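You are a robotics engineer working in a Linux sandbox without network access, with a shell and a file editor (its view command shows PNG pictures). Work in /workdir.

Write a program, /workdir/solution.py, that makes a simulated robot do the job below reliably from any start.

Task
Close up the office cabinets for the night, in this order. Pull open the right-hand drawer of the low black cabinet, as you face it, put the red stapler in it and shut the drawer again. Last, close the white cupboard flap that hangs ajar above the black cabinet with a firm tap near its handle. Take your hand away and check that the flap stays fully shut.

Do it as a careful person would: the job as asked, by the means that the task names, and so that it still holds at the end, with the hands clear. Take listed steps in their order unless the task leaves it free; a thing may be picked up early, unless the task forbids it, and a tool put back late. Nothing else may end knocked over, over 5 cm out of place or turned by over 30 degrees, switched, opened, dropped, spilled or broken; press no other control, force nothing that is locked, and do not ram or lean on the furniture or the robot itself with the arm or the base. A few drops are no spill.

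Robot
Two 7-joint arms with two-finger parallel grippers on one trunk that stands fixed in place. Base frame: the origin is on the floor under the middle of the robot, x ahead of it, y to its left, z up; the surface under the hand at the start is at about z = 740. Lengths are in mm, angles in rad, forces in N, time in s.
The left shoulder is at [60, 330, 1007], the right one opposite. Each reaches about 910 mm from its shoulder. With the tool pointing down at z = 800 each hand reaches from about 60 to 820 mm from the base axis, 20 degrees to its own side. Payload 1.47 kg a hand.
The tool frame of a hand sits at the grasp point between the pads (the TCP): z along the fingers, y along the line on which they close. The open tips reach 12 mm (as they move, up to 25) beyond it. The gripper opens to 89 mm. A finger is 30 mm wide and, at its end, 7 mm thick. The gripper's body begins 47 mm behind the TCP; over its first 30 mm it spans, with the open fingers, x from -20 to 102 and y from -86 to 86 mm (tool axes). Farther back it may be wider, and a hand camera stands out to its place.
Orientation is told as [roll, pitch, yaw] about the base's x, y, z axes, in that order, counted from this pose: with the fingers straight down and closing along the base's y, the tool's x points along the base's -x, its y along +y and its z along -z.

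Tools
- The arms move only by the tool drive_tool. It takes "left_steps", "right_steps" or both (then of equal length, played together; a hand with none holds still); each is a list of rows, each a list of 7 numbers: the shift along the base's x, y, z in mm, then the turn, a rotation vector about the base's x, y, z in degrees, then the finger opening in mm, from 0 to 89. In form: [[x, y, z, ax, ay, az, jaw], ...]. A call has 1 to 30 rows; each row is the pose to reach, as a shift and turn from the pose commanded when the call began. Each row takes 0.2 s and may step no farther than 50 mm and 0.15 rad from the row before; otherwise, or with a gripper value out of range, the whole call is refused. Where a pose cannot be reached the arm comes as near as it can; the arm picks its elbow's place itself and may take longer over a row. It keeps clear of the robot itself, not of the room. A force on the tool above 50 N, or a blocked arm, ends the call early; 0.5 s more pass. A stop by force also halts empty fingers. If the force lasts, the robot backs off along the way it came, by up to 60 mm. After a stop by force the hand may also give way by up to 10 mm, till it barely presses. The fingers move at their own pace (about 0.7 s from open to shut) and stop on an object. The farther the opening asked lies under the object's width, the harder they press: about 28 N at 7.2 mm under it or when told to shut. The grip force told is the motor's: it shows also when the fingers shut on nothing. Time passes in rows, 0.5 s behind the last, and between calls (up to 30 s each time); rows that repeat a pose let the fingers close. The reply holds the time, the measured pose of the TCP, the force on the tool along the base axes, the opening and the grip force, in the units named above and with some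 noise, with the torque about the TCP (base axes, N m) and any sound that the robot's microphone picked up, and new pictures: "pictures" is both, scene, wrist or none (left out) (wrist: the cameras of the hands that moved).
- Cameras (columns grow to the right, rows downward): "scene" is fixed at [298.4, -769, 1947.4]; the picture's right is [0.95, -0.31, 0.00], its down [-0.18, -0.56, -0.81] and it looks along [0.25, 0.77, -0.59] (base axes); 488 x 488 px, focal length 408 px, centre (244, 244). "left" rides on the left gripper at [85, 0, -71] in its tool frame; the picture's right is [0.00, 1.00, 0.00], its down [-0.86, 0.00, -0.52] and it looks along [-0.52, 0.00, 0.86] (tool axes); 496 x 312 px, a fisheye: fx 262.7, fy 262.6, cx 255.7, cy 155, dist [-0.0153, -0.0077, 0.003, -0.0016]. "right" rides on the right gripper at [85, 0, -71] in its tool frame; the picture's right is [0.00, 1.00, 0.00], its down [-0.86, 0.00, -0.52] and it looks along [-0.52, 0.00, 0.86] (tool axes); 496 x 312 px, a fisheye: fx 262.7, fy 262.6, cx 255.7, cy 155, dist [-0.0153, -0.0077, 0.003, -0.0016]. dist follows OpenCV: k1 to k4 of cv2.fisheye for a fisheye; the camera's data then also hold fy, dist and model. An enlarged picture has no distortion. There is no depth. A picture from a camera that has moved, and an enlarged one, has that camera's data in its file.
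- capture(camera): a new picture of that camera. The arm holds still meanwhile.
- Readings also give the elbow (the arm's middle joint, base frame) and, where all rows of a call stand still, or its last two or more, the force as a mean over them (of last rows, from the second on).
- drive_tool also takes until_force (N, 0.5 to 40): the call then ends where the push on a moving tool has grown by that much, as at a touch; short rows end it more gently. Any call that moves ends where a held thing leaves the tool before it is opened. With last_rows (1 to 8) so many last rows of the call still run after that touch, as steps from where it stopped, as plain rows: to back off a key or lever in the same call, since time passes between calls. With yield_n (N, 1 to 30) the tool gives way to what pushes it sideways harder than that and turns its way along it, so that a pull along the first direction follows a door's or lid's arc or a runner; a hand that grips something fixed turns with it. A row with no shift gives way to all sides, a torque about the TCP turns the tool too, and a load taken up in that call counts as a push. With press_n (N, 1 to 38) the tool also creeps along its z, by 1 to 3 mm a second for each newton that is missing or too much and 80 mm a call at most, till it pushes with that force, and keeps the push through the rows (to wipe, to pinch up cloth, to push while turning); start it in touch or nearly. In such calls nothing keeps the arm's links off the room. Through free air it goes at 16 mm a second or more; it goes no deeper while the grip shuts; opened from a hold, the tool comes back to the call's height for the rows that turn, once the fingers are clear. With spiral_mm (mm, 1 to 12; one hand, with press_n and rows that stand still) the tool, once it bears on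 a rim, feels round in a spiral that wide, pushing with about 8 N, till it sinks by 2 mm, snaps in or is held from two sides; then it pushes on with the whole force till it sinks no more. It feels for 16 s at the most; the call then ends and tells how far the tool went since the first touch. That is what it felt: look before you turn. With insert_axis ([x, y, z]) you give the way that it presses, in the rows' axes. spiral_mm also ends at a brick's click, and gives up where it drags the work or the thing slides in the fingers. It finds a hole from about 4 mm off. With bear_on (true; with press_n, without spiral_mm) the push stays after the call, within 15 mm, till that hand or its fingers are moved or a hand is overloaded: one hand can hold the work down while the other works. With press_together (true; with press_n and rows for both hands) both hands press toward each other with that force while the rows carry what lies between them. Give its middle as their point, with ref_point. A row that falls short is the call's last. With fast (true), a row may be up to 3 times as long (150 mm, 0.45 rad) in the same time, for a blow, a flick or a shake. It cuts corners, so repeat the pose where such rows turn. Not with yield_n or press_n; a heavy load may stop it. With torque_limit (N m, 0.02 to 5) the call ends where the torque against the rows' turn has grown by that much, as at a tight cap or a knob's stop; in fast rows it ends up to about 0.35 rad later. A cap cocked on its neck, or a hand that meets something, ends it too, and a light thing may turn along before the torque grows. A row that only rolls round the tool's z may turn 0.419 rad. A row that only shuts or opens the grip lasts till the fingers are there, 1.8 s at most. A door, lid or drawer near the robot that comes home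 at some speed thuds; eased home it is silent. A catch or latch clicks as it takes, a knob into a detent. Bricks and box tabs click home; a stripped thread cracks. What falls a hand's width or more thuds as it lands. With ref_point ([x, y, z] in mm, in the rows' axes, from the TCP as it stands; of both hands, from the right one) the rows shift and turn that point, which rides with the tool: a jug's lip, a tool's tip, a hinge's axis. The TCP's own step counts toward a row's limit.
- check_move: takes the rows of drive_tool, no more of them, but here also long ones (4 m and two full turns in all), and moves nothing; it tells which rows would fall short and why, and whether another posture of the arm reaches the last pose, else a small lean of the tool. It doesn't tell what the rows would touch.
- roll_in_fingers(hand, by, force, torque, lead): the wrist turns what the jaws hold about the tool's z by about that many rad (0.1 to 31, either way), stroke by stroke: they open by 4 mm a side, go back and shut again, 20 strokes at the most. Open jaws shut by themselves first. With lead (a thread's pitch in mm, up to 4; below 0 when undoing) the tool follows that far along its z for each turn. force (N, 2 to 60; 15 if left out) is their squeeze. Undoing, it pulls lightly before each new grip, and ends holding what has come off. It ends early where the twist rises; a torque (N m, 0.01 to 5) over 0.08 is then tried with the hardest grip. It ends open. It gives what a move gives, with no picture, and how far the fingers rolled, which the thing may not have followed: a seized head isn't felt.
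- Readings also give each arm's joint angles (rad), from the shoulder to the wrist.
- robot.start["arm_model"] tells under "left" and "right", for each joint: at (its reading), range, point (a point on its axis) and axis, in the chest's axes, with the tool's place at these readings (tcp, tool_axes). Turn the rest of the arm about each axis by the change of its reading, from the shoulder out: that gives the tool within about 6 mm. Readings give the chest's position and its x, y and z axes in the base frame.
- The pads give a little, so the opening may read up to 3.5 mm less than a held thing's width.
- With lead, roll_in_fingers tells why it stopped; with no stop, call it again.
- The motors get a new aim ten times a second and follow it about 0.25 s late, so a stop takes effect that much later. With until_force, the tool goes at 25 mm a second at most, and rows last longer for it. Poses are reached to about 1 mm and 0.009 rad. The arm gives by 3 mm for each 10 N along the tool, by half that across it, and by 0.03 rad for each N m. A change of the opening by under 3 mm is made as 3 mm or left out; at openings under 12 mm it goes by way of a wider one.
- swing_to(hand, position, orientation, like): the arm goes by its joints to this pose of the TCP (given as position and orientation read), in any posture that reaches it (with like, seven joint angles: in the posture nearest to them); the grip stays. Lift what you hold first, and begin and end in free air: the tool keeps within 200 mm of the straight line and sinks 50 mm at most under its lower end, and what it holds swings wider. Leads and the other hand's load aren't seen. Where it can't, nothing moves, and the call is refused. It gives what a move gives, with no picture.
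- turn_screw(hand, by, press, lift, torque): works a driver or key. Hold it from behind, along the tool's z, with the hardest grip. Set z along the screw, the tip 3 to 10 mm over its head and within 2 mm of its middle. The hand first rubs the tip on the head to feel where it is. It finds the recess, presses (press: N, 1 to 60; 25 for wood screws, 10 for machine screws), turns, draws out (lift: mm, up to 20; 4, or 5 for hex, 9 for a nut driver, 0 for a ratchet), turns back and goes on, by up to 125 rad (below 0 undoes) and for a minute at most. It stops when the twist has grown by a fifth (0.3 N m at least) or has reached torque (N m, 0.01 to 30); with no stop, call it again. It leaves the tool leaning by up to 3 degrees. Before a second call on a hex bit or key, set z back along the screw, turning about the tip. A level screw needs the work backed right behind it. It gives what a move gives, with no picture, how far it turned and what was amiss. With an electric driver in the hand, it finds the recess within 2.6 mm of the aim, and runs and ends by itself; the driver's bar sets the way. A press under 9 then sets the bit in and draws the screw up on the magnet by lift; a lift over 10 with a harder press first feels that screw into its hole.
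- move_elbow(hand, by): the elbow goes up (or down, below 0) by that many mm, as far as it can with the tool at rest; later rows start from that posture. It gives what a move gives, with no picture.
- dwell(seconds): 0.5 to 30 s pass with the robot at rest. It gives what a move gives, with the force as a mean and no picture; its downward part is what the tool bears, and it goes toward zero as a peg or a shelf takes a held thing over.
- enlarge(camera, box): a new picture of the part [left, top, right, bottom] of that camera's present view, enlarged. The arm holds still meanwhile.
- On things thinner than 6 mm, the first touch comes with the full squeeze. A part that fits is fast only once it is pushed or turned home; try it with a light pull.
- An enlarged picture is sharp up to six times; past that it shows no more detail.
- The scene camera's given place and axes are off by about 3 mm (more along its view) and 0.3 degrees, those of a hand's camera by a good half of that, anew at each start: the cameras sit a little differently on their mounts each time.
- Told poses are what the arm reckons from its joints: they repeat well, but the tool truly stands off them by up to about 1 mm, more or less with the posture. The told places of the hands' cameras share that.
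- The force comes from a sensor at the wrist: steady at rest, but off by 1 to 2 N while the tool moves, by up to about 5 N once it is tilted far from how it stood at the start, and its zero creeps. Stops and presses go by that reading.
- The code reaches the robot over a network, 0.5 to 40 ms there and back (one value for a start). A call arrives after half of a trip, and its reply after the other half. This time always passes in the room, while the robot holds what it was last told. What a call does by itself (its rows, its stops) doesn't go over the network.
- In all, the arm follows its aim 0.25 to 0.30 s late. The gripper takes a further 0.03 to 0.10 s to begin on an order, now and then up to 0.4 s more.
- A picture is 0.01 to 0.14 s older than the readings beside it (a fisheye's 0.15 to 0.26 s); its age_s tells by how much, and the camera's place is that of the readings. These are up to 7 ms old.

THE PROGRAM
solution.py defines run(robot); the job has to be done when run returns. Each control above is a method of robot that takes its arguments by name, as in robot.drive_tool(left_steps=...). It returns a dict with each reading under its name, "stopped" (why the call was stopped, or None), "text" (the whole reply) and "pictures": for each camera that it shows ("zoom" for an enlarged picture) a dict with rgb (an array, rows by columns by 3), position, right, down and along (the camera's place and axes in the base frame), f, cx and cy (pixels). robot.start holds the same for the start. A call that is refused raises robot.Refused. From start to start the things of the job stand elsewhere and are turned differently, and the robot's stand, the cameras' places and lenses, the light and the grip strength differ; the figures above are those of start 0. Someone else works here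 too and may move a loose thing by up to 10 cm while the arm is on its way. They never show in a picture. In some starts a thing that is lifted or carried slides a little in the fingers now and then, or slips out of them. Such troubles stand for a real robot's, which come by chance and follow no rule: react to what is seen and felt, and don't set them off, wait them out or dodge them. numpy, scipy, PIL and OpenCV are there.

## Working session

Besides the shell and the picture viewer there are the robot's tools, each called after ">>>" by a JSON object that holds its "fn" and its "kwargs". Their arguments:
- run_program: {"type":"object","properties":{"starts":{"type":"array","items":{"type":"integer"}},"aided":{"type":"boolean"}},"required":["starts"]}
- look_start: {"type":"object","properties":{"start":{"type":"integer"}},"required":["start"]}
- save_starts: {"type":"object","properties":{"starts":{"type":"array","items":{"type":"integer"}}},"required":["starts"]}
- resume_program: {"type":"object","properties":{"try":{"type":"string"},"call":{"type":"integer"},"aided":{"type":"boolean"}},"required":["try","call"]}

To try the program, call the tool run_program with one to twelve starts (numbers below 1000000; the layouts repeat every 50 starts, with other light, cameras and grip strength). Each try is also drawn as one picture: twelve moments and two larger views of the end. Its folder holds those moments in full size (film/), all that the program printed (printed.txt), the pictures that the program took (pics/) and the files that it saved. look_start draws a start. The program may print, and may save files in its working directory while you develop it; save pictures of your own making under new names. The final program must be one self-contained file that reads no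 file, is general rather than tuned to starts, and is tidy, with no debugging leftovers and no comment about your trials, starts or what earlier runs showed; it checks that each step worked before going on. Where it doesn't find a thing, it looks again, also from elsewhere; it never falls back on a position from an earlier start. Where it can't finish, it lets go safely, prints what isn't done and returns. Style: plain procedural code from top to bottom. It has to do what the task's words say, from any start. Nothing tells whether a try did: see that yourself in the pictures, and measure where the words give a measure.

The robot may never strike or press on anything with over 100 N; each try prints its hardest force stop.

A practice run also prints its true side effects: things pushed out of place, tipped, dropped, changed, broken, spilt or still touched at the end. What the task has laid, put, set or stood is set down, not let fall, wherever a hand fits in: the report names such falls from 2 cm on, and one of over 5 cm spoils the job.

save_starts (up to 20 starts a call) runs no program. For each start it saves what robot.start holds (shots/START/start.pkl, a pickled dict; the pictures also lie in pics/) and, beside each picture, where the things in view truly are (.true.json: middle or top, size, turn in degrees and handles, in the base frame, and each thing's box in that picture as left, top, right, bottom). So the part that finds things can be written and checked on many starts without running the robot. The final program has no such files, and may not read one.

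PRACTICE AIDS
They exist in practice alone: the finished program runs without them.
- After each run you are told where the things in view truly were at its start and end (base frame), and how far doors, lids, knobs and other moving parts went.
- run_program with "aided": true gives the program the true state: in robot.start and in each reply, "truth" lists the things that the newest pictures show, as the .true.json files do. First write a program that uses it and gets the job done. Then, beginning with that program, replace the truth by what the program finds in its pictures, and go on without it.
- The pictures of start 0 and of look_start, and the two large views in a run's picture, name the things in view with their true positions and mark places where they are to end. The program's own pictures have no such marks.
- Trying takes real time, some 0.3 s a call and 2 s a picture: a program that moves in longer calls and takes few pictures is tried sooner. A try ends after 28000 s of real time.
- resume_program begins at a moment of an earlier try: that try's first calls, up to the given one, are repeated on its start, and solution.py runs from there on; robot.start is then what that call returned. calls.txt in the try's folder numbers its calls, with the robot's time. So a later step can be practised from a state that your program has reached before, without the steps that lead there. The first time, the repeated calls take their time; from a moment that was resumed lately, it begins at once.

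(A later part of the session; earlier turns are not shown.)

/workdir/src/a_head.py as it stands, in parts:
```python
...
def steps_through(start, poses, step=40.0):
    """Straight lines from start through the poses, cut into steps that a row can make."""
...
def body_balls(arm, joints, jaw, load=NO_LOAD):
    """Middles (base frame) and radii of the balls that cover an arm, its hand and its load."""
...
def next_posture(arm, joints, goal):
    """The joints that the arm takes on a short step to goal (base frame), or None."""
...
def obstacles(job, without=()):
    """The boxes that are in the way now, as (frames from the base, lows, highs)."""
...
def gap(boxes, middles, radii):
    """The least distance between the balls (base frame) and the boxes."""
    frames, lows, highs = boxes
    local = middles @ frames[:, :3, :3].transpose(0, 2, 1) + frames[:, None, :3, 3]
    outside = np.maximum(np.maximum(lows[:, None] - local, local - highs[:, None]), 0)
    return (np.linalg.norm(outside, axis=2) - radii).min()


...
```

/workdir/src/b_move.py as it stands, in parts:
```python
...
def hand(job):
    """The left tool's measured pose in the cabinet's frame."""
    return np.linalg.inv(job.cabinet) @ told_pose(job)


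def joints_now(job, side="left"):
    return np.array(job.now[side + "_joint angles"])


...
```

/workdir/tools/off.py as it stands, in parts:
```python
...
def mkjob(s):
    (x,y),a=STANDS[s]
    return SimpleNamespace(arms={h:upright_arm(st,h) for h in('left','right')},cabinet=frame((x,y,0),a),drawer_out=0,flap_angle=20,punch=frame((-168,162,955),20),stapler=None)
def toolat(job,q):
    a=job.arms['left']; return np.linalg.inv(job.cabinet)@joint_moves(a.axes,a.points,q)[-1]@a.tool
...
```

>>> {"fn": "run_program", "kwargs": {"starts": [1,2,3,4,5,7,9,13,14,18,25,29], "aided": true}}

```text
start 1: the program ran to its end; ended at 105 s after 46 calls; force stops 2, the hardest at 50 N; side effects: none; picture: runs/014_start1/film.png
truly, at the start (base frame, mm): right base drawer middle [899.0, 138.0, 841.0], slid to 0.0 (shut 0.0, open 374.0); stapler middle [831.0, 66.0, 971.0], turned -25.0 degrees; right cupboard flap middle [722.0, 250.0, 1580.0], turned to 20.0 degrees (shut 0.0, open 85.0); price list middle [580.0, 339.0, 959.0], turned 39.0 degrees; service log middle [318.0, 601.0, 961.0], turned 45.0 degrees; colour meter middle [477.0, -432.0, 855.0], turned -105.0 degrees
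truly, at the end (base frame, mm): right base drawer middle [899.0, 138.0, 841.0], slid to -0.0 (shut 0.0, open 374.0); right cupboard flap middle [773.0, 300.0, 1571.0], turned to 0.0 degrees (shut 0.0, open 85.0)
truly, parts that move: right base drawer slides from 0 (shut) to 374 (open) mm: 0 at the start, 0 to 296.2 on the way, -0 at the end; right cupboard flap turns from 0 (shut) to 85 (open) degrees: 20 at the start, -0 to 20 on the way, 0 at the end; stapler arm turns from 0 (shut) to 9 (open) degrees: -0 at the start, -0 to -0 on the way, -0 at the end; hole punch lever turns from 0 (shut) to 16 (open) degrees: -0 at the start, -0 to -0 on the way, -0 at the end; right base door turns from 0 (shut) to 100 (open) degrees: 0 at the start, 0 to 0 on the way, 0 at the end; middle base drawer slides from 0 (shut) to 374 (open) mm: 0 at the start, 0 to 0 on the way, 0 at the end
stapler [  3. 106. 955.] 20 0; stapler [   1. -105.  812.] 20 0; flap 20.0; flap 18.5; flap 0.0;

start 2: the program ran to its end; ended at 101 s after 46 calls; force stops 2, the hardest at 50 N; side effects: none; picture: runs/014_start2/film.png
truly, at the start (base frame, mm): right base drawer middle [864.0, 174.0, 841.0], slid to 0.0 (shut 0.0, open 374.0); stapler middle [850.0, 146.0, 971.0], turned -47.0 degrees; right cupboard flap middle [687.0, 285.0, 1580.0], turned to 20.0 degrees (shut 0.0, open 85.0); price list middle [544.0, 375.0, 959.0], turned 39.0 degrees; colour meter middle [442.0, -397.0, 855.0], turned -105.0 degrees; service log middle [283.0, 636.0, 961.0], turned 45.0 degrees; hole punch lever middle [710.0, 252.0, 1013.0], turned to -0.0 degrees (shut 0.0, open 16.0)
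truly, at the end (base frame, mm): right base drawer middle [864.0, 174.0, 841.0], slid to -0.0 (shut 0.0, open 374.0); right cupboard flap middle [737.0, 336.0, 1571.0], turned to 0.0 degrees (shut 0.0, open 85.0); mains cable spool middle [417.0, -785.0, 925.0], turned -135.0 degrees
truly, parts that move: right base drawer slides from 0 (shut) to 374 (open) mm: 0 at the start, 0 to 296.4 on the way, -0 at the end; right cupboard flap turns from 0 (shut) to 85 (open) degrees: 20 at the start, 0 to 20 on the way, 0 at the end; hole punch lever turns from 0 (shut) to 16 (open) degrees: -0 at the start, -0 to -0 on the way, -0 at the end; stapler arm turns from 0 (shut) to 9 (open) degrees: -0 at the start, -0 to 0.5 on the way, -0 at the end; right base door turns from 0 (shut) to 100 (open) degrees: 0 at the start, 0 to 0 on the way, 0 at the end; middle base drawer slides from 0 (shut) to 374 (open) mm: 0 at the start, 0 to 0 on the way, 0 at the end
stapler [ 10. 177. 955.] -2 0; stapler [   1. -105.  812.] -1 0; flap 20.0; flap 18.6; flap 0.0;

start 3: the program ran to its end; ended at 88 s after 39 calls; force stops 0; side effects: none; picture: runs/014_start3/film.png
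truly, at the start (base frame, mm): right base drawer middle [899.0, 138.0, 841.0], slid to 0.0 (shut 0.0, open 374.0); stapler middle [882.0, 43.0, 971.0], turned 168.0 degrees; right cupboard flap middle [722.0, 250.0, 1580.0], turned to 20.0 degrees (shut 0.0, open 85.0); price list middle [580.0, 339.0, 959.0], turned 39.0 degrees; service log middle [318.0, 601.0, 961.0], turned 45.0 degrees; colour meter middle [477.0, -432.0, 855.0], turned -105.0 degrees
truly, at the end (base frame, mm): right base drawer middle [899.0, 138.0, 841.0], slid to -0.0 (shut 0.0, open 374.0); right cupboard flap middle [773.0, 300.0, 1571.0], turned to 0.0 degrees (shut 0.0, open 85.0)
truly, parts that move: right base drawer slides from 0 (shut) to 374 (open) mm: 0 at the start, 0 to 295.6 on the way, -0 at the end; right cupboard flap turns from 0 (shut) to 85 (open) degrees: 20 at the start, 0 to 20 on the way, 0 at the end; hole punch lever turns from 0 (shut) to 16 (open) degrees: -0 at the start, -0 to -0 on the way, -0 at the end; stapler arm turns from 0 (shut) to 9 (open) degrees: -0 at the start, -0 to -0 on the way, -0 at the end; right base door turns from 0 (shut) to 100 (open) degrees: 0 at the start, 0 to 0 on the way, 0 at the end; middle base drawer slides from 0 (shut) to 374 (open) mm: 0 at the start, 0 to 0 on the way, 0 at the end
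stapler [ 55. 126. 955.] -147 0; stapler [  -1. -106.  812.] -147 0; flap 20.0; flap 0.0;

start 4: the program ran to its end; ended at 102 s after 46 calls; force stops 2, the hardest at 50 N; side effects: none; picture: runs/014_start4/film.png
truly, at the start (base frame, mm): right base drawer middle [828.0, 138.0, 841.0], slid to 0.0 (shut 0.0, open 374.0); stapler middle [730.0, 37.0, 971.0], turned -41.0 degrees; right cupboard flap middle [652.0, 250.0, 1580.0], turned to 20.0 degrees (shut 0.0, open 85.0); price list middle [509.0, 339.0, 959.0], turned 39.0 degrees; service log middle [247.0, 601.0, 961.0], turned 45.0 degrees; colour meter middle [407.0, -432.0, 855.0], turned -105.0 degrees; grants binder middle [594.0, 608.0, 1112.0], turned -45.0 degrees; leases binder middle [547.0, 655.0, 1112.0], turned -45.0 degrees; hole punch lever middle [674.0, 217.0, 1013.0], turned to -0.0 degrees (shut 0.0, open 16.0); travel binder middle [501.0, 701.0, 1112.0], turned -45.0 degrees; middle base drawer middle [516.0, 451.0, 841.0], slid to 0.0 (shut 0.0, open 374.0)
truly, at the end (base frame, mm): right base drawer middle [828.0, 138.0, 841.0], slid to -0.0 (shut 0.0, open 374.0); right cupboard flap middle [702.0, 300.0, 1571.0], turned to 0.0 degrees (shut 0.0, open 85.0); colour meter middle [407.0, -432.0, 855.0], turned -105.0 degrees; mains cable spool middle [382.0, -820.0, 925.0], turned -135.0 degrees
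truly, parts that move: right base drawer slides from 0 (shut) to 374 (open) mm: 0 at the start, 0 to 295.9 on the way, -0 at the end; right cupboard flap turns from 0 (shut) to 85 (open) degrees: 20 at the start, 0 to 20 on the way, 0 at the end; hole punch lever turns from 0 (shut) to 16 (open) degrees: -0 at the start, -0 to -0 on the way, -0 at the end; middle base drawer slides from 0 (shut) to 374 (open) mm: 0 at the start, 0 to 0 on the way, 0 at the end; stapler arm turns from 0 (shut) to 9 (open) degrees: -0 at the start, -0 to -0 on the way, -0 at the end; right base door turns from 0 (shut) to 100 (open) degrees: 0 at the start, 0 to 0 on the way, 0 at the end
stapler [  2.  64. 955.] 4 0; stapler [   0. -105.  812.] 4 0; flap 20.0; flap 18.5; flap 0.0;

start 5: the program crashed; ended at 58 s after 28 calls; force stops 0; side effects: none; picture: runs/014_start5/film.png
truly, at the start (base frame, mm): right base drawer middle [438.0, 734.0, 841.0], slid to 0.0 (shut 0.0, open 374.0); stapler middle [439.0, 661.0, 971.0], turned -11.0 degrees; right cupboard flap middle [234.0, 688.0, 1580.0], turned to 20.0 degrees (shut 0.0, open 85.0); hole punch lever middle [274.0, 680.0, 1013.0], turned to -0.0 degrees (shut 0.0, open 16.0); stapler arm middle [440.0, 661.0, 996.0], turned to -0.0 degrees (shut 0.0, open 9.0)
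truly, at the end (base frame, mm): right base drawer middle [438.0, 435.0, 841.0], slid to 298.5 (shut 0.0, open 374.0); stapler middle [439.0, 421.0, 828.0], turned -11.0 degrees; inside of the right base drawer top [438.0, 499.0, 812.0], turned 0.0 degrees; right cupboard flap middle [234.0, 688.0, 1580.0], turned to 20.0 degrees (shut 0.0, open 85.0); hole punch lever middle [274.0, 680.0, 1013.0], turned to -0.0 degrees (shut 0.0, open 16.0); stapler arm middle [441.0, 421.0, 853.0], turned to -0.0 degrees (shut 0.0, open 9.0); hole punch middle [270.0, 690.0, 974.0], turned 20.0 degrees; sealed deionised water bottle middle [630.0, 680.0, 1110.0], turned -30.0 degrees; price list middle [70.0, 650.0, 959.0], turned 84.0 degrees; sealed deionised water bottle middle [712.0, 668.0, 1110.0], turned -20.0 degrees
truly, parts that move: right base drawer slides from 0 (shut) to 374 (open) mm: 0 at the start, 0 to 298.5 on the way, 298.5 at the end; right cupboard flap turns from 0 (shut) to 85 (open) degrees: 20 at the start, 20 to 20 on the way, 20 at the end; hole punch lever turns from 0 (shut) to 16 (open) degrees: -0 at the start, -0 to -0 on the way, -0 at the end; stapler arm turns from 0 (shut) to 9 (open) degrees: -0 at the start, -0 to 0.2 on the way, -0 at the end; right base door turns from 0 (shut) to 100 (open) degrees: 0 at the start, 0 to 0 on the way, 0 at the end; middle base drawer slides from 0 (shut) to 374 (open) mm: 0 at the start, 0 to 0 on the way, 0 at the end
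stapler [  1. 133. 955.] -11 0; stapler [   1. -107.  812.] -11 0; Traceback (most recent call last):
  File "<frozen runpy>", line 203, in _run_module_as_main
  File "<frozen runpy>", line 88, in _run_code
  File "solution.py", line 683, in run
    shut_drawer(job)
    ~~~~~~~~~~~^^^^^
  File "solution.py", line 477, in shut_drawer
    way, home = plan_push(job)
                ~~~~~~~~~^^^^^
  File "solution.py", line 472, in plan_push
    raise Trouble("the drawer's front is out of reach")
<run_path>.Trouble: the drawer's front is out of reach

start 7: the program ran to its end; ended at 115 s after 48 calls; force stops 0; side effects: none; picture: runs/014_start7/film.png
truly, at the start (base frame, mm): right base drawer middle [899.0, 138.0, 841.0], slid to 0.0 (shut 0.0, open 374.0); stapler middle [851.0, 21.0, 971.0], turned 68.0 degrees; right cupboard flap middle [722.0, 250.0, 1580.0], turned to 20.0 degrees (shut 0.0, open 85.0); price list middle [580.0, 339.0, 959.0], turned 39.0 degrees; service log middle [318.0, 601.0, 961.0], turned 45.0 degrees; colour meter middle [477.0, -432.0, 855.0], turned -105.0 degrees
truly, at the end (base frame, mm): right base drawer middle [899.0, 138.0, 841.0], slid to -0.0 (shut 0.0, open 374.0); right cupboard flap middle [773.0, 300.0, 1571.0], turned to -0.0 degrees (shut 0.0, open 85.0)
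truly, parts that move: right base drawer slides from 0 (shut) to 374 (open) mm: 0 at the start, 0 to 295.2 on the way, -0 at the end; right cupboard flap turns from 0 (shut) to 85 (open) degrees: 20 at the start, -0 to 20 on the way, -0 at the end; stapler arm turns from 0 (shut) to 9 (open) degrees: -0 at the start, -0 to -0 on the way, -0 at the end; hole punch lever turns from 0 (shut) to 16 (open) degrees: -0 at the start, -0 to -0 on the way, -0 at the end; right base door turns from 0 (shut) to 100 (open) degrees: 0 at the start, 0 to 0 on the way, 0 at the end; middle base drawer slides from 0 (shut) to 374 (open) mm: 0 at the start, 0 to 0 on the way, 0 at the end
stapler [ 49.  88. 955.] 113 0; stapler [ 25. 177. 955.] 110 0; stapler [   4. -105.  812.] 67 0; flap 20.0; flap -0.0;

start 9: the program ran to its end; ended at 104 s after 46 calls; force stops 2, the hardest at 50 N; side effects: none; picture: runs/014_start9/film.png
truly, at the start (base frame, mm): right base drawer middle [864.0, 174.0, 841.0], slid to 0.0 (shut 0.0, open 374.0); stapler middle [870.0, 132.0, 971.0], turned 133.0 degrees; right cupboard flap middle [687.0, 285.0, 1580.0], turned to 20.0 degrees (shut 0.0, open 85.0); price list middle [544.0, 375.0, 959.0], turned 39.0 degrees; colour meter middle [442.0, -397.0, 855.0], turned -105.0 degrees; service log middle [283.0, 636.0, 961.0], turned 45.0 degrees; hole punch lever middle [710.0, 252.0, 1013.0], turned to -0.0 degrees (shut 0.0, open 16.0)
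truly, at the end (base frame, mm): right base drawer middle [864.0, 174.0, 841.0], slid to -0.0 (shut 0.0, open 374.0); right cupboard flap middle [737.0, 336.0, 1571.0], turned to 0.0 degrees (shut 0.0, open 85.0); mains cable spool middle [417.0, -785.0, 925.0], turned -135.0 degrees
truly, parts that move: right base drawer slides from 0 (shut) to 374 (open) mm: 0 at the start, 0 to 295.8 on the way, -0 at the end; right cupboard flap turns from 0 (shut) to 85 (open) degrees: 20 at the start, 0 to 20 on the way, 0 at the end; hole punch lever turns from 0 (shut) to 16 (open) degrees: -0 at the start, -0 to -0 on the way, -0 at the end; stapler arm turns from 0 (shut) to 9 (open) degrees: -0 at the start, -0 to 0.1 on the way, -0 at the end; right base door turns from 0 (shut) to 100 (open) degrees: 0 at the start, 0 to 0 on the way, 0 at the end; middle base drawer slides from 0 (shut) to 374 (open) mm: 0 at the start, 0 to 0 on the way, 0 at the end
stapler [ 34. 181. 955.] 178 0; stapler [   1. -105.  812.] 178 0; flap 20.0; flap 18.6; flap 0.0;

start 13: the program crashed; ended at 59 s after 28 calls; force stops 0; side effects: none; picture: runs/014_start13/film.png
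truly, at the start (base frame, mm): right base drawer middle [438.0, 734.0, 841.0], slid to 0.0 (shut 0.0, open 374.0); stapler middle [438.0, 740.0, 971.0], turned -2.0 degrees; right cupboard flap middle [234.0, 688.0, 1580.0], turned to 20.0 degrees (shut 0.0, open 85.0); hole punch lever middle [274.0, 680.0, 1013.0], turned to -0.0 degrees (shut 0.0, open 16.0)
truly, at the end (base frame, mm): right base drawer middle [438.0, 436.0, 841.0], slid to 297.7 (shut 0.0, open 374.0); stapler middle [439.0, 422.0, 828.0], turned -2.0 degrees; inside of the right base drawer top [438.0, 500.0, 812.0], turned 0.0 degrees; right cupboard flap middle [234.0, 688.0, 1580.0], turned to 20.0 degrees (shut 0.0, open 85.0); hole punch lever middle [274.0, 680.0, 1013.0], turned to -0.0 degrees (shut 0.0, open 16.0); stapler arm middle [440.0, 422.0, 853.0], turned to -0.0 degrees (shut 0.0, open 9.0); hole punch middle [270.0, 690.0, 974.0], turned 20.0 degrees; sealed deionised water bottle middle [630.0, 680.0, 1110.0], turned -30.0 degrees; price list middle [70.0, 650.0, 959.0], turned 84.0 degrees; sealed deionised water bottle middle [712.0, 668.0, 1110.0], turned -20.0 degrees
truly, parts that move: right base drawer slides from 0 (shut) to 374 (open) mm: 0 at the start, 0 to 297.7 on the way, 297.7 at the end; right cupboard flap turns from 0 (shut) to 85 (open) degrees: 20 at the start, 20 to 20 on the way, 20 at the end; hole punch lever turns from 0 (shut) to 16 (open) degrees: -0 at the start, -0 to -0 on the way, -0 at the end; stapler arm turns from 0 (shut) to 9 (open) degrees: -0 at the start, -0 to 1.6 on the way, -0 at the end; right base door turns from 0 (shut) to 100 (open) degrees: 0 at the start, 0 to 0 on the way, 0 at the end; middle base drawer slides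 from 0 (shut) to 374 (open) mm: 0 at the start, 0 to 0 on the way, 0 at the end
stapler [  0. 212. 955.] -2 0; stapler [   1. -106.  812.] -2 0; Traceback (most recent call last):
  File "<frozen runpy>", line 203, in _run_module_as_main
  File "<frozen runpy>", line 88, in _run_code
  File "solution.py", line 683, in run
    shut_drawer(job)
    ~~~~~~~~~~~^^^^^
  File "solution.py", line 477, in shut_drawer
    way, home = plan_push(job)
                ~~~~~~~~~^^^^^
  File "solution.py", line 472, in plan_push
    raise Trouble("the drawer's front is out of reach")
<run_path>.Trouble: the drawer's front is out of reach

start 14: the program ran to its end; ended at 91 s after 39 calls; force stops 0; side effects: none; picture: runs/014_start14/film.png
truly, at the start (base frame, mm): right base drawer middle [864.0, 174.0, 841.0], slid to 0.0 (shut 0.0, open 374.0); stapler middle [822.0, 82.0, 971.0], turned -69.0 degrees; right cupboard flap middle [687.0, 285.0, 1580.0], turned to 20.0 degrees (shut 0.0, open 85.0); price list middle [544.0, 375.0, 959.0], turned 39.0 degrees; colour meter middle [442.0, -397.0, 855.0], turned -105.0 degrees; service log middle [283.0, 636.0, 961.0], turned 45.0 degrees; hole punch lever middle [710.0, 252.0, 1013.0], turned to -0.0 degrees (shut 0.0, open 16.0)
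truly, at the end (base frame, mm): right base drawer middle [864.0, 174.0, 841.0], slid to -0.0 (shut 0.0, open 374.0); right cupboard flap middle [737.0, 336.0, 1571.0], turned to -0.0 degrees (shut 0.0, open 85.0); mains cable spool middle [417.0, -785.0, 925.0], turned -135.0 degrees
truly, parts that move: right base drawer slides from 0 (shut) to 374 (open) mm: 0 at the start, 0 to 295.9 on the way, -0 at the end; right cupboard flap turns from 0 (shut) to 85 (open) degrees: 20 at the start, -0 to 20 on the way, -0 at the end; hole punch lever turns from 0 (shut) to 16 (open) degrees: -0 at the start, -0 to -0 on the way, -0 at the end; stapler arm turns from 0 (shut) to 9 (open) degrees: -0 at the start, -0 to -0 on the way, -0 at the end; right base door turns from 0 (shut) to 100 (open) degrees: 0 at the start, 0 to 0 on the way, 0 at the end; middle base drawer slides from 0 (shut) to 374 (open) mm: 0 at the start, 0 to 0 on the way, 0 at the end
stapler [ 35. 112. 955.] -24 0; stapler [   2. -105.  812.] -24 0; flap 20.0; flap -0.0;

start 18: the program ran to its end; ended at 94 s after 40 calls; force stops 1, the hardest at 50 N; side effects: none; picture: runs/014_start18/film.png
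truly, at the start (base frame, mm): right base drawer middle [864.0, 174.0, 841.0], slid to 0.0 (shut 0.0, open 374.0); stapler middle [849.0, 156.0, 971.0], turned -20.0 degrees; right cupboard flap middle [687.0, 285.0, 1580.0], turned to 20.0 degrees (shut 0.0, open 85.0); price list middle [544.0, 375.0, 959.0], turned 39.0 degrees; colour meter middle [442.0, -397.0, 855.0], turned -105.0 degrees; service log middle [283.0, 636.0, 961.0], turned 45.0 degrees; hole punch lever middle [710.0, 252.0, 1013.0], turned to -0.0 degrees (shut 0.0, open 16.0)
truly, at the end (base frame, mm): right base drawer middle [864.0, 174.0, 841.0], slid to -0.0 (shut 0.0, open 374.0); right cupboard flap middle [737.0, 336.0, 1571.0], turned to 0.0 degrees (shut 0.0, open 85.0); mains cable spool middle [417.0, -785.0, 925.0], turned -135.0 degrees
truly, parts that move: right base drawer slides from 0 (shut) to 374 (open) mm: 0 at the start, 0 to 296.2 on the way, -0 at the end; right cupboard flap turns from 0 (shut) to 85 (open) degrees: 20 at the start, 0 to 20 on the way, 0 at the end; hole punch lever turns from 0 (shut) to 16 (open) degrees: -0 at the start, -0 to -0 on the way, -0 at the end; stapler arm turns from 0 (shut) to 9 (open) degrees: -0 at the start, -0 to 0.1 on the way, -0 at the end; right base door turns from 0 (shut) to 100 (open) degrees: 0 at the start, 0 to 0 on the way, 0 at the end; middle base drawer slides from 0 (shut) to 374 (open) mm: 0 at the start, 0 to 0 on the way, 0 at the end
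stapler [  2. 183. 955.] 25 0; stapler [   0. -106.  812.] 25 0; flap 20.0; flap 0.0;

start 25: the program ran to its end; ended at 90 s after 39 calls; force stops 0; side effects: none; picture: runs/014_start25/film.png
truly, at the start (base frame, mm): right base drawer middle [899.0, 138.0, 841.0], slid to 0.0 (shut 0.0, open 374.0); stapler middle [902.0, 48.0, 971.0], turned -171.0 degrees; right cupboard flap middle [722.0, 250.0, 1580.0], turned to 20.0 degrees (shut 0.0, open 85.0); price list middle [580.0, 339.0, 959.0], turned 39.0 degrees; service log middle [318.0, 601.0, 961.0], turned 45.0 degrees; colour meter middle [477.0, -432.0, 855.0], turned -105.0 degrees
truly, at the end (base frame, mm): right base drawer middle [899.0, 138.0, 841.0], slid to -0.0 (shut 0.0, open 374.0); right cupboard flap middle [773.0, 300.0, 1571.0], turned to 0.0 degrees (shut 0.0, open 85.0)
truly, parts that move: right base drawer slides from 0 (shut) to 374 (open) mm: 0 at the start, 0 to 294.9 on the way, -0 at the end; right cupboard flap turns from 0 (shut) to 85 (open) degrees: 20 at the start, 0 to 20 on the way, 0 at the end; hole punch lever turns from 0 (shut) to 16 (open) degrees: -0 at the start, -0 to -0 on the way, -0 at the end; stapler arm turns from 0 (shut) to 9 (open) degrees: -0 at the start, -0 to 0.6 on the way, -0 at the end; middle base drawer slides from 0 (shut) to 374 (open) mm: 0 at the start, 0 to 0 on the way, 0 at the end; right base door turns from 0 (shut) to 100 (open) degrees: 0 at the start, 0 to 0 on the way, 0 at the end
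stapler [ 66. 144. 955.] -126 0; stapler [ 43. -98. 812.] -139 0; flap 20.0; flap 0.0;

start 29: the program crashed; ended at 44 s after 21 calls; force stops 0; side effects: none; picture: runs/014_start29/film.png
truly, at the start (base frame, mm): right base drawer middle [438.0, 684.0, 841.0], slid to 0.0 (shut 0.0, open 374.0); stapler middle [482.0, 625.0, 971.0], turned 12.0 degrees; right cupboard flap middle [234.0, 638.0, 1580.0], turned to 20.0 degrees (shut 0.0, open 85.0); hole punch lever middle [274.0, 630.0, 1013.0], turned to -0.0 degrees (shut 0.0, open 16.0); stapler arm middle [483.0, 625.0, 996.0], turned to -0.0 degrees (shut 0.0, open 9.0); hole punch middle [270.0, 640.0, 974.0], turned 20.0 degrees; sealed deionised water bottle middle [630.0, 630.0, 1110.0], turned -30.0 degrees
truly, at the end (base frame, mm): right base drawer middle [438.0, 386.0, 841.0], slid to 297.8 (shut 0.0, open 374.0); stapler middle [426.0, 641.0, 971.0], turned 18.0 degrees; inside of the right base drawer top [438.0, 450.0, 812.0], turned 0.0 degrees; right cupboard flap middle [234.0, 637.0, 1580.0], turned to 20.1 degrees (shut 0.0, open 85.0); stapler arm middle [427.0, 641.0, 996.0], turned to -0.0 degrees (shut 0.0, open 9.0); sealed deionised water bottle middle [630.0, 630.0, 1110.0], turned -30.0 degrees; hole punch lever middle [274.0, 630.0, 1013.0], turned to -0.0 degrees (shut 0.0, open 16.0); hole punch middle [270.0, 640.0, 974.0], turned 20.0 degrees; sealed deionised water bottle middle [712.0, 618.0, 1110.0], turned -20.0 degrees; receipts box middle [353.0, 870.0, 1006.0], turned 0.0 degrees; pencil middle [548.0, 562.0, 816.0], turned 83.0 degrees; sealed deionised water bottle middle [794.0, 630.0, 1110.0], turned -10.0 degrees; archive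 binder middle [185.0, 870.0, 1049.0], turned 0.0 degrees; price list middle [70.0, 600.0, 959.0], turned 84.0 degrees; sealed deionised water bottle middle [876.0, 618.0, 1110.0], turned 0.0 degrees
truly, parts that move: right base drawer slides from 0 (shut) to 374 (open) mm: 0 at the start, 0 to 297.8 on the way, 297.8 at the end; right cupboard flap turns from 0 (shut) to 85 (open) degrees: 20 at the start, 20 to 20.1 on the way, 20.1 at the end; hole punch lever turns from 0 (shut) to 16 (open) degrees: -0 at the start, -0 to -0 on the way, -0 at the end; stapler arm turns from 0 (shut) to 9 (open) degrees: -0 at the start, -0 to -0 on the way, -0 at the end; right base door turns from 0 (shut) to 100 (open) degrees: 0 at the start, 0 to 0 on the way, 0 at the end; middle base drawer slides from 0 (shut) to 374 (open) mm: 0 at the start, 0 to 0 on the way, 0 at the end
stapler [ 44. 147. 955.] 12 0; Traceback (most recent call last):
  File "<frozen runpy>", line 203, in _run_module_as_main
  File "<frozen runpy>", line 88, in _run_code
  File "solution.py", line 682, in run
    put_stapler_away(job)
    ~~~~~~~~~~~~~~~~^^^^^
  File "solution.py", line 627, in put_stapler_away
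    set_down = move_stapler(job)
  File "solution.py", line 616, in move_stapler
    follow(job, off_the_stapler(hand(job)))
    ~~~~~~^^^^^^^^^^^^^^^^^^^^^^^^^^^^^^^^^
  File "solution.py", line 353, in follow
    raise Trouble("the arm did not get to its place" + (f": {stopped}" if stopped else ""))
<run_path>.Trouble: the arm did not get to its place: stopped in row 4 (left hand): the arm was blocked; the commanded pose is now the measured one
```

```bash
cd /workdir && cut -c1-220 runs/014_start29/trace.txt | tail -n 14; echo; cut -c1-220 runs/014_start7/trace.txt | sed -n 10,26p; echo; cut -c1-250 runs/014_start1/trace.txt | tail -n 13;  echo; cut -c1-250 runs/014_start3/trace.txt | tail -n 6
```

```text
   play t16 n3 [-53.  -8. 861.] miss 1 F [ 0.6 -1.7 -1.9] w 12.0 q [ 0.1 -0.   0.1  2.8 -1.6  1.2  1.2] {'yield_n': 4}  
   play t29 n21 [ -52. -305.  861.] miss 3 F [-0.3  3.2 -0.9] w 11.5 q [ 0.6  0.5  0.5  2.2 -1.   1.7  1.3] {'until_force': 25}  
   play t31 n3 [ -52. -308.  862.] miss 3 F [ 0.3  0.  -0.5] w 38.1 q [ 0.5  0.4  0.5  2.2 -1.   1.7  1.2]   
   play t32 n6 [-124. -338. 1039.] miss 1 F [ 0.4  0.  -0.5] w 38.1 q [ 0.6  0.1  0.6  2.1 -0.8  2.   1. ]   
   play t35 n11 [ -90. -308. 1189.] miss 1 F [-0.1 -0.4 -0.2] w 88.8 q [ 0.5 -0.5  0.5  2.2 -0.8  1.6  1.7]   
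drawer t 35.1 [ -89.5 -308.2 1188.9] F [-0.1 -0.4 -0.2] w 88.8 q4 2.16   ('stapler', [44.0, 147.0, 955.0], 12, 0) 
   play t37 n6 [ -90. -100. 1190.] miss 0 F [ 0.2 -0.9 -0.1] w 88.8 q [ 0.5 -1.1  0.   2.6 -1.   1.4  1.4]   
find t 36.9 [ -90.   -99.8 1189.8] F [ 0.2 -0.9 -0.1] w 88.8 q4 2.56   ('stapler', [44.0, 147.0, 955.0], 12, 0) -0.0
   play t39 n7 [  13.  135. 1086.] miss 1 F [ 0.1 -0.7  0.4] w 80.1 q [ 0.9 -1.1 -1.   2.1 -1.1  1.3  0.3]   
see t 39.1 [  13.1  135.3 1085.6] F [ 0.1 -0.7  0.4] w 80.1 q4 2.12   ('stapler', [44.0, 147.0, 955.0], 12, 0) -0.0
   play t40 n2 [  27.  140. 1034.] miss 1 F [-0.1 -0.3 -0.1] w 80.1 q [ 0.9 -1.1 -1.1  2.2 -1.2  1.2  0.3]   
   play t42 n1 [  34.  143. 1021.] miss 20 F [ 0.4 -0.6  0.9] w 80.1 q [ 0.9 -1.1 -1.2  2.2 -1.2  1.2  0.3] {'until_force': 4} stopped in row 1 (left hand): the force on the tool changed by as much as was asked; the comm
   play t43 n3 [  34.  143. 1021.] miss 0 F [ 0.5 -0.7  0.9] w 80.1 q [ 0.9 -1.1 -1.2  2.2 -1.2  1.2  0.3]   
   play t44 n4 [  11.  135. 1124.] miss 16 F [ 0.1 -0.5  0.1] w 80.1 q [ 0.9 -1.1 -0.9  2.  -1.   1.4  0.2]  stopped in row 4 (left hand): the arm was blocked; the commanded pose is now the measured one ['the left wrist 

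   play t35 n11 [ -90. -306. 1191.] miss 1 F [-0.5 -0.4 -0.4] w 88.9 q [ 1.4  0.2 -0.3  1.5 -1.   1.1  1.5]   
drawer t 34.9 [ -89.59 -305.82 1190.6 ] F [-0.49 -0.35 -0.4 ] w 88.9 q4 1.53   ('stapler', [49.0, 88.0, 955.0], 113, 0) 
   play t38 n6 [ -90. -101. 1190.] miss 1 F [-0.3 -0.6 -0.3] w 88.9 q [ 1.1  0.1 -0.5  1.7 -1.   0.7  1.3]   
find t 37.5 [ -89.8 -101.4 1189.9] F [-0.28 -0.57 -0.3 ] w 88.9 q4 1.71   ('stapler', [49.0, 88.0, 955.0], 113, 0) -0.0
   play t41 n14 [  -2.   70. 1081.] miss 1 F [-0.3  0.1 -0.3] w 80.1 q [ 0.2  0.7  0.2  1.1 -0.1  0.7 -1.5]   
see t 41.3 [  -1.56   69.72 1081.1 ] F [-0.28  0.14 -0.3 ] w 80.1 q4 1.08   ('stapler', [49.0, 88.0, 955.0], 113, 0) -0.0
   play t43 n2 [  20.   79. 1035.] miss 1 F [-0.1 -0.8 -0.3] w 80.1 q [ 0.3  0.8  0.2  1.  -0.1  0.6 -1.5]   
   play t45 n1 [  42.   86. 1010.] miss 1 F [-0.4 -0.5 -0.3] w 80.1 q [ 0.3  1.   0.2  0.8 -0.1  0.6 -1.5] {'until_force': 4}  
   play t47 n3 [  43.   86. 1010.] miss 1 F [-0.2 -0.5  0. ] w 0.0 q [ 0.3  1.   0.2  0.8 -0.1  0.7 -1.5]   
   play t49 n3 [  43.   86. 1010.] miss 0 F [-0.2 -0.5  0.1] w 80.1 q [ 0.3  1.   0.2  0.8 -0.1  0.7 -1.5]   
   play t51 n4 [  12.   75. 1121.] miss 1 F [-0.2 -0.5  0.2] w 80.1 q [ 0.3  0.8  0.2  0.8 -0.1  0.9 -1.5]   
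   play t54 n14 [ -91.  -99. 1191.] miss 1 F [ 0.  -0.4 -0.1] w 88.9 q [ 1.1  0.1 -0.5  1.7 -1.   0.7  1.3]   
find t 54.5 [ -90.65  -99.42 1190.7 ] F [ 0.   -0.42 -0.1 ] w 88.9 q4 1.71   ('stapler', [25.0, 177.0, 955.0], 110, 0) -0.0
   play t58 n14 [ -19.  128. 1081.] miss 2 F [-0.1 -0.8  0.4] w 80.1 q [ 0.1  0.7  0.3  1.1 -0.1  0.5 -1.6]   
see t 58.1 [ -19.16  128.48 1081.1 ] F [-0.07 -0.78  0.4 ] w 80.1 q4 1.14   ('stapler', [25.0, 177.0, 955.0], 110, 0) -0.0
   play t59 n2 [   3.  139. 1036.] miss 1 F [-0.5 -0.4  0.3] w 80.1 q [ 0.1  0.8  0.3  1.  -0.2  0.5 -1.6]   
   play t62 n1 [  28.  147. 1012.] miss 1 F [-0.3 -0.6 -0.2] w 80.1 q [ 0.1  1.   0.3  0.8 -0.2  0.6 -1.6] {'until_force': 4}  

drawer t 81.8 [ -90.09 -100.13 1188.8 ] F [-0.07  0.07  0.4 ] w 88.8 q4 1.71   ('stapler', [1.0, 192.0, 812.0], 20, 0) 
   play t85 n11 [-401.  -30. 1490.] miss 1 F [0.1 0.3 0.6] w 88.8 q [ 1.4 -0.5 -0.3  1.8 -1.8  1.7  1.2]   
flap t 84.6 [-400.72  -30.48 1490.5 ] F [0.14 0.28 0.6 ] w 88.8 q4 1.75   ('stapler', [1.0, 192.0, 812.0], 20, 0) 
   play t86 n6 [-219.   60. 1502.] miss 1 F [-0.3  0.7  0.5] w 0.0 q [ 1.1  0.3 -0.7  1.  -1.2  1.1  1.2]   
   play t87 n5 [-217.   92. 1496.] miss 33 F [0.1 0.2 0.3] w 6.0 q [ 1.   0.3 -0.7  1.  -1.1  1.   1.2] {'fast': True} stopped in row 2 (left hand): the force on the tool passed its limit at 50 N (the readings are from  ['stops so far: 1, the hardest
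   play t88 n1 [-219.   58. 1502.] miss 1 F [ 0.3  0.3 -0.1] w 0.0 q [ 1.1  0.2 -0.7  1.  -1.2  1.1  1.2]   ['stops so far: 1, the hardest at 50 N']
   play t93 n6 [-400.  -30. 1490.] miss 1 F [0.1 0.7 0.2] w 88.8 q [ 1.4 -0.5 -0.3  1.7 -1.7  1.7  1.3]   ['stops so far: 1, the hardest at 50 N']
flap t 93.4 [-399.8   -30.41 1490.3 ] F [0.14 0.71 0.2 ] w 88.8 q4 1.75  ['stops so far: 1, the hardest at 50 N'] ('stapler', [1.0, 192.0, 812.0], 20, 0) 
   play t96 n6 [-219.   66. 1500.] miss 1 F [-0.1  0.6  0.4] w 0.0 q [ 1.1  0.3 -0.7  1.  -1.2  1.1  1.2]   ['stops so far: 1, the hardest at 50 N']
   play t97 n5 [-216.  197. 1482.] miss 132 F [-0.1 -1.3 -0.7] w 0.0 q [ 0.7  0.4 -0.7  0.8 -0.9  0.8  1. ] {'fast': True} stopped in row 4 (left hand): the force on the tool passed its limit at 50 N (the readings are from  ['heard: thud', 'stops so 
   play t100 n4 [-217.   68. 1500.] miss 2 F [-0.1  0.6  0.2] w 0.0 q [ 1.1  0.3 -0.7  1.  -1.2  1.1  1.2]   ['stops so far: 2, the hardest at 50 N']
   play t105 n6 [-399.  -31. 1490.] miss 1 F [-0.2  0.6  0.2] w 88.8 q [ 1.3 -0.5 -0.3  1.7 -1.7  1.7  1.3]   ['stops so far: 2, the hardest at 50 N']
flap t 104.7 [-398.88  -30.9  1489.8 ] F [-0.21  0.64  0.2 ] w 88.8 q4 1.75  ['stops so far: 2, the hardest at 50 N'] ('stapler', [1.0, 192.0, 812.0], 20, 0) 

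   play t79 n11 [-400.  -30. 1490.] miss 1 F [-2.8  0.1  1.2] w 88.9 q [ 2.6  0.8 -2.6  1.8 -0.7  0.8  1. ]   
flap t 79.2 [-400.22  -29.56 1489.7 ] F [-2.76  0.07  1.2 ] w 88.9 q4 1.82   ('stapler', [-1.0, 190.0, 812.0], -147, 0) 
   play t81 n6 [-219.   59. 1502.] miss 0 F [-3.2 -0.1  1.4] w 0.0 q [ 1.5  0.5 -1.5  1.1 -0.7  0.9  1. ]   
   play t83 n5 [-221.   62. 1502.] miss 3 F [-3.3  0.7  0.9] w 0.0 q [ 1.4  0.5 -1.5  1.1 -0.7  0.9  1. ] {'fast': True}  ['heard: thud']
   play t88 n6 [-399.  -30. 1490.] miss 1 F [-3.  -0.1  1.3] w 88.9 q [ 2.6  0.8 -2.6  1.8 -0.7  0.8  1. ]   
flap t 87.7 [-399.3   -29.91 1489.6 ] F [-2.97 -0.14  1.3 ] w 88.9 q4 1.81   ('stapler', [-1.0, 190.0, 812.0], -147, 0) 
```

View /workdir/runs/014_start29/film.png

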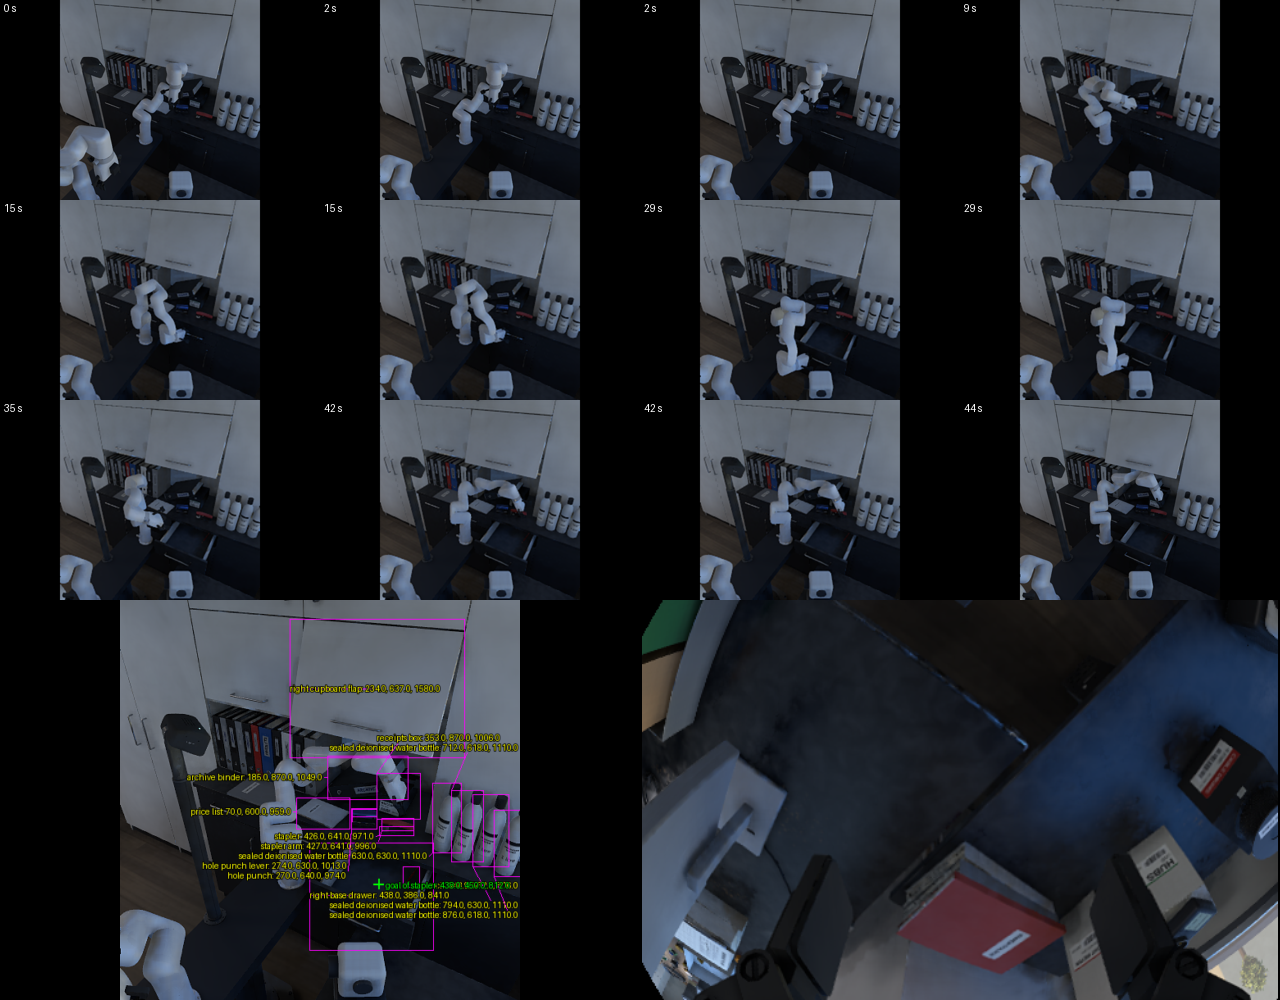

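```bash
cd /workdir && tail -n 1 runs/014_start29/trace.txt | cut -c200-; tail -n 3 runs/014_start29/calls.txt | cut -c1-300; cat > tmp/t1.py <<'E'
exec(open('/workdir/tools/off.py').read())
exec(open('/workdir/src/b_move.py').read())
D=pickle.load(open('runs/014_start29/data.pkl','rb')); d=D[-1]
job=mkjob('E'); job.now=d['now']; job.jaw=80; job.drawer_out=298
q=joints_now(job); h=hand(job); print(h, q)
a=job.arms['left']
for P in [(27,140,1034),(34,143,1021),(14,136,1080),(11,135,1110),(11,135,1124),(11,135,1140)]:
    g=h.copy(); g[:3,3]=P
    for s in steps_through(job.cabinet@toolat(job,q),[job.cabinet@g],25): q=next_posture(a,q,s)
    m,r=body_balls(a,q,80); b=obstacles(job)
    gs=[gap(b,m[i:i+1],r[i:i+1]) for i in range(len(r))]; print(P,q,np.argmin(gs),np.round(gs[:19]))
E
python3 tmp/t1.py
```

```text
one ['the left wrist leant on something, up to 54 N', 'stops so far: 1']
19 41.5 s drive_tool
20 42.7 s drive_tool
21 44.2 s drive_tool
[[   0.88    0.2     0.44   13.1 ]
 [   0.14   -0.98    0.16  135.3 ]
 [   0.46   -0.08   -0.88 1085.6 ]
 [   0.      0.      0.      1.  ]] [ 0.9  -1.1  -1.01  2.12 -1.07  1.29  0.28]
(27, 140, 1034) [ 0.92 -1.12 -1.13  2.19 -1.17  1.19  0.32] 8 [152. 114.  63.  64.  98.  94.  65.  35.  10.  18.  51.  65.  62.  27.  30.  87.  86.  71.  92.]
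(34, 143, 1021) [ 0.94 -1.11 -1.17  2.19 -1.19  1.16  0.32] 8 [151. 112.  63.  64.  98.  90.  62.  33.   9.  15.  52.  61.  57.  21.  22.  82.  82.  84.  89.]
(14, 136, 1080) [ 0.9  -1.1  -1.02  2.13 -1.08  1.28  0.28] 8 [153. 117.  66.  68. 103. 104.  72.  39.  13.  25.  53.  79.  78.  50.  40.  62.  78.  25.  76.]
(11, 135, 1110) [ 0.91 -1.07 -0.97  2.07 -1.03  1.34  0.26] 17 [152. 117.  68.  72. 108. 108.  75.  40.  17.  28.  57.  70.  56.  32.  20.  32.  48.  -5.  46.]
(11, 135, 1124) [ 0.92 -1.06 -0.95  2.03 -1.01  1.36  0.25] 17 [152. 117.  69.  75. 111. 110.  76.  41.  19.  29.  59.  60.  46.  24.  12.  18.  34. -19.  32.]
(11, 135, 1140) [ 0.93 -1.04 -0.93  1.98 -0.99  1.39  0.24] 17 [151. 117.  71.  78. 115. 112.  78.  42.  22.  32.  62.  50.  33.  17.   7.   2.  18. -34.  16.]
```

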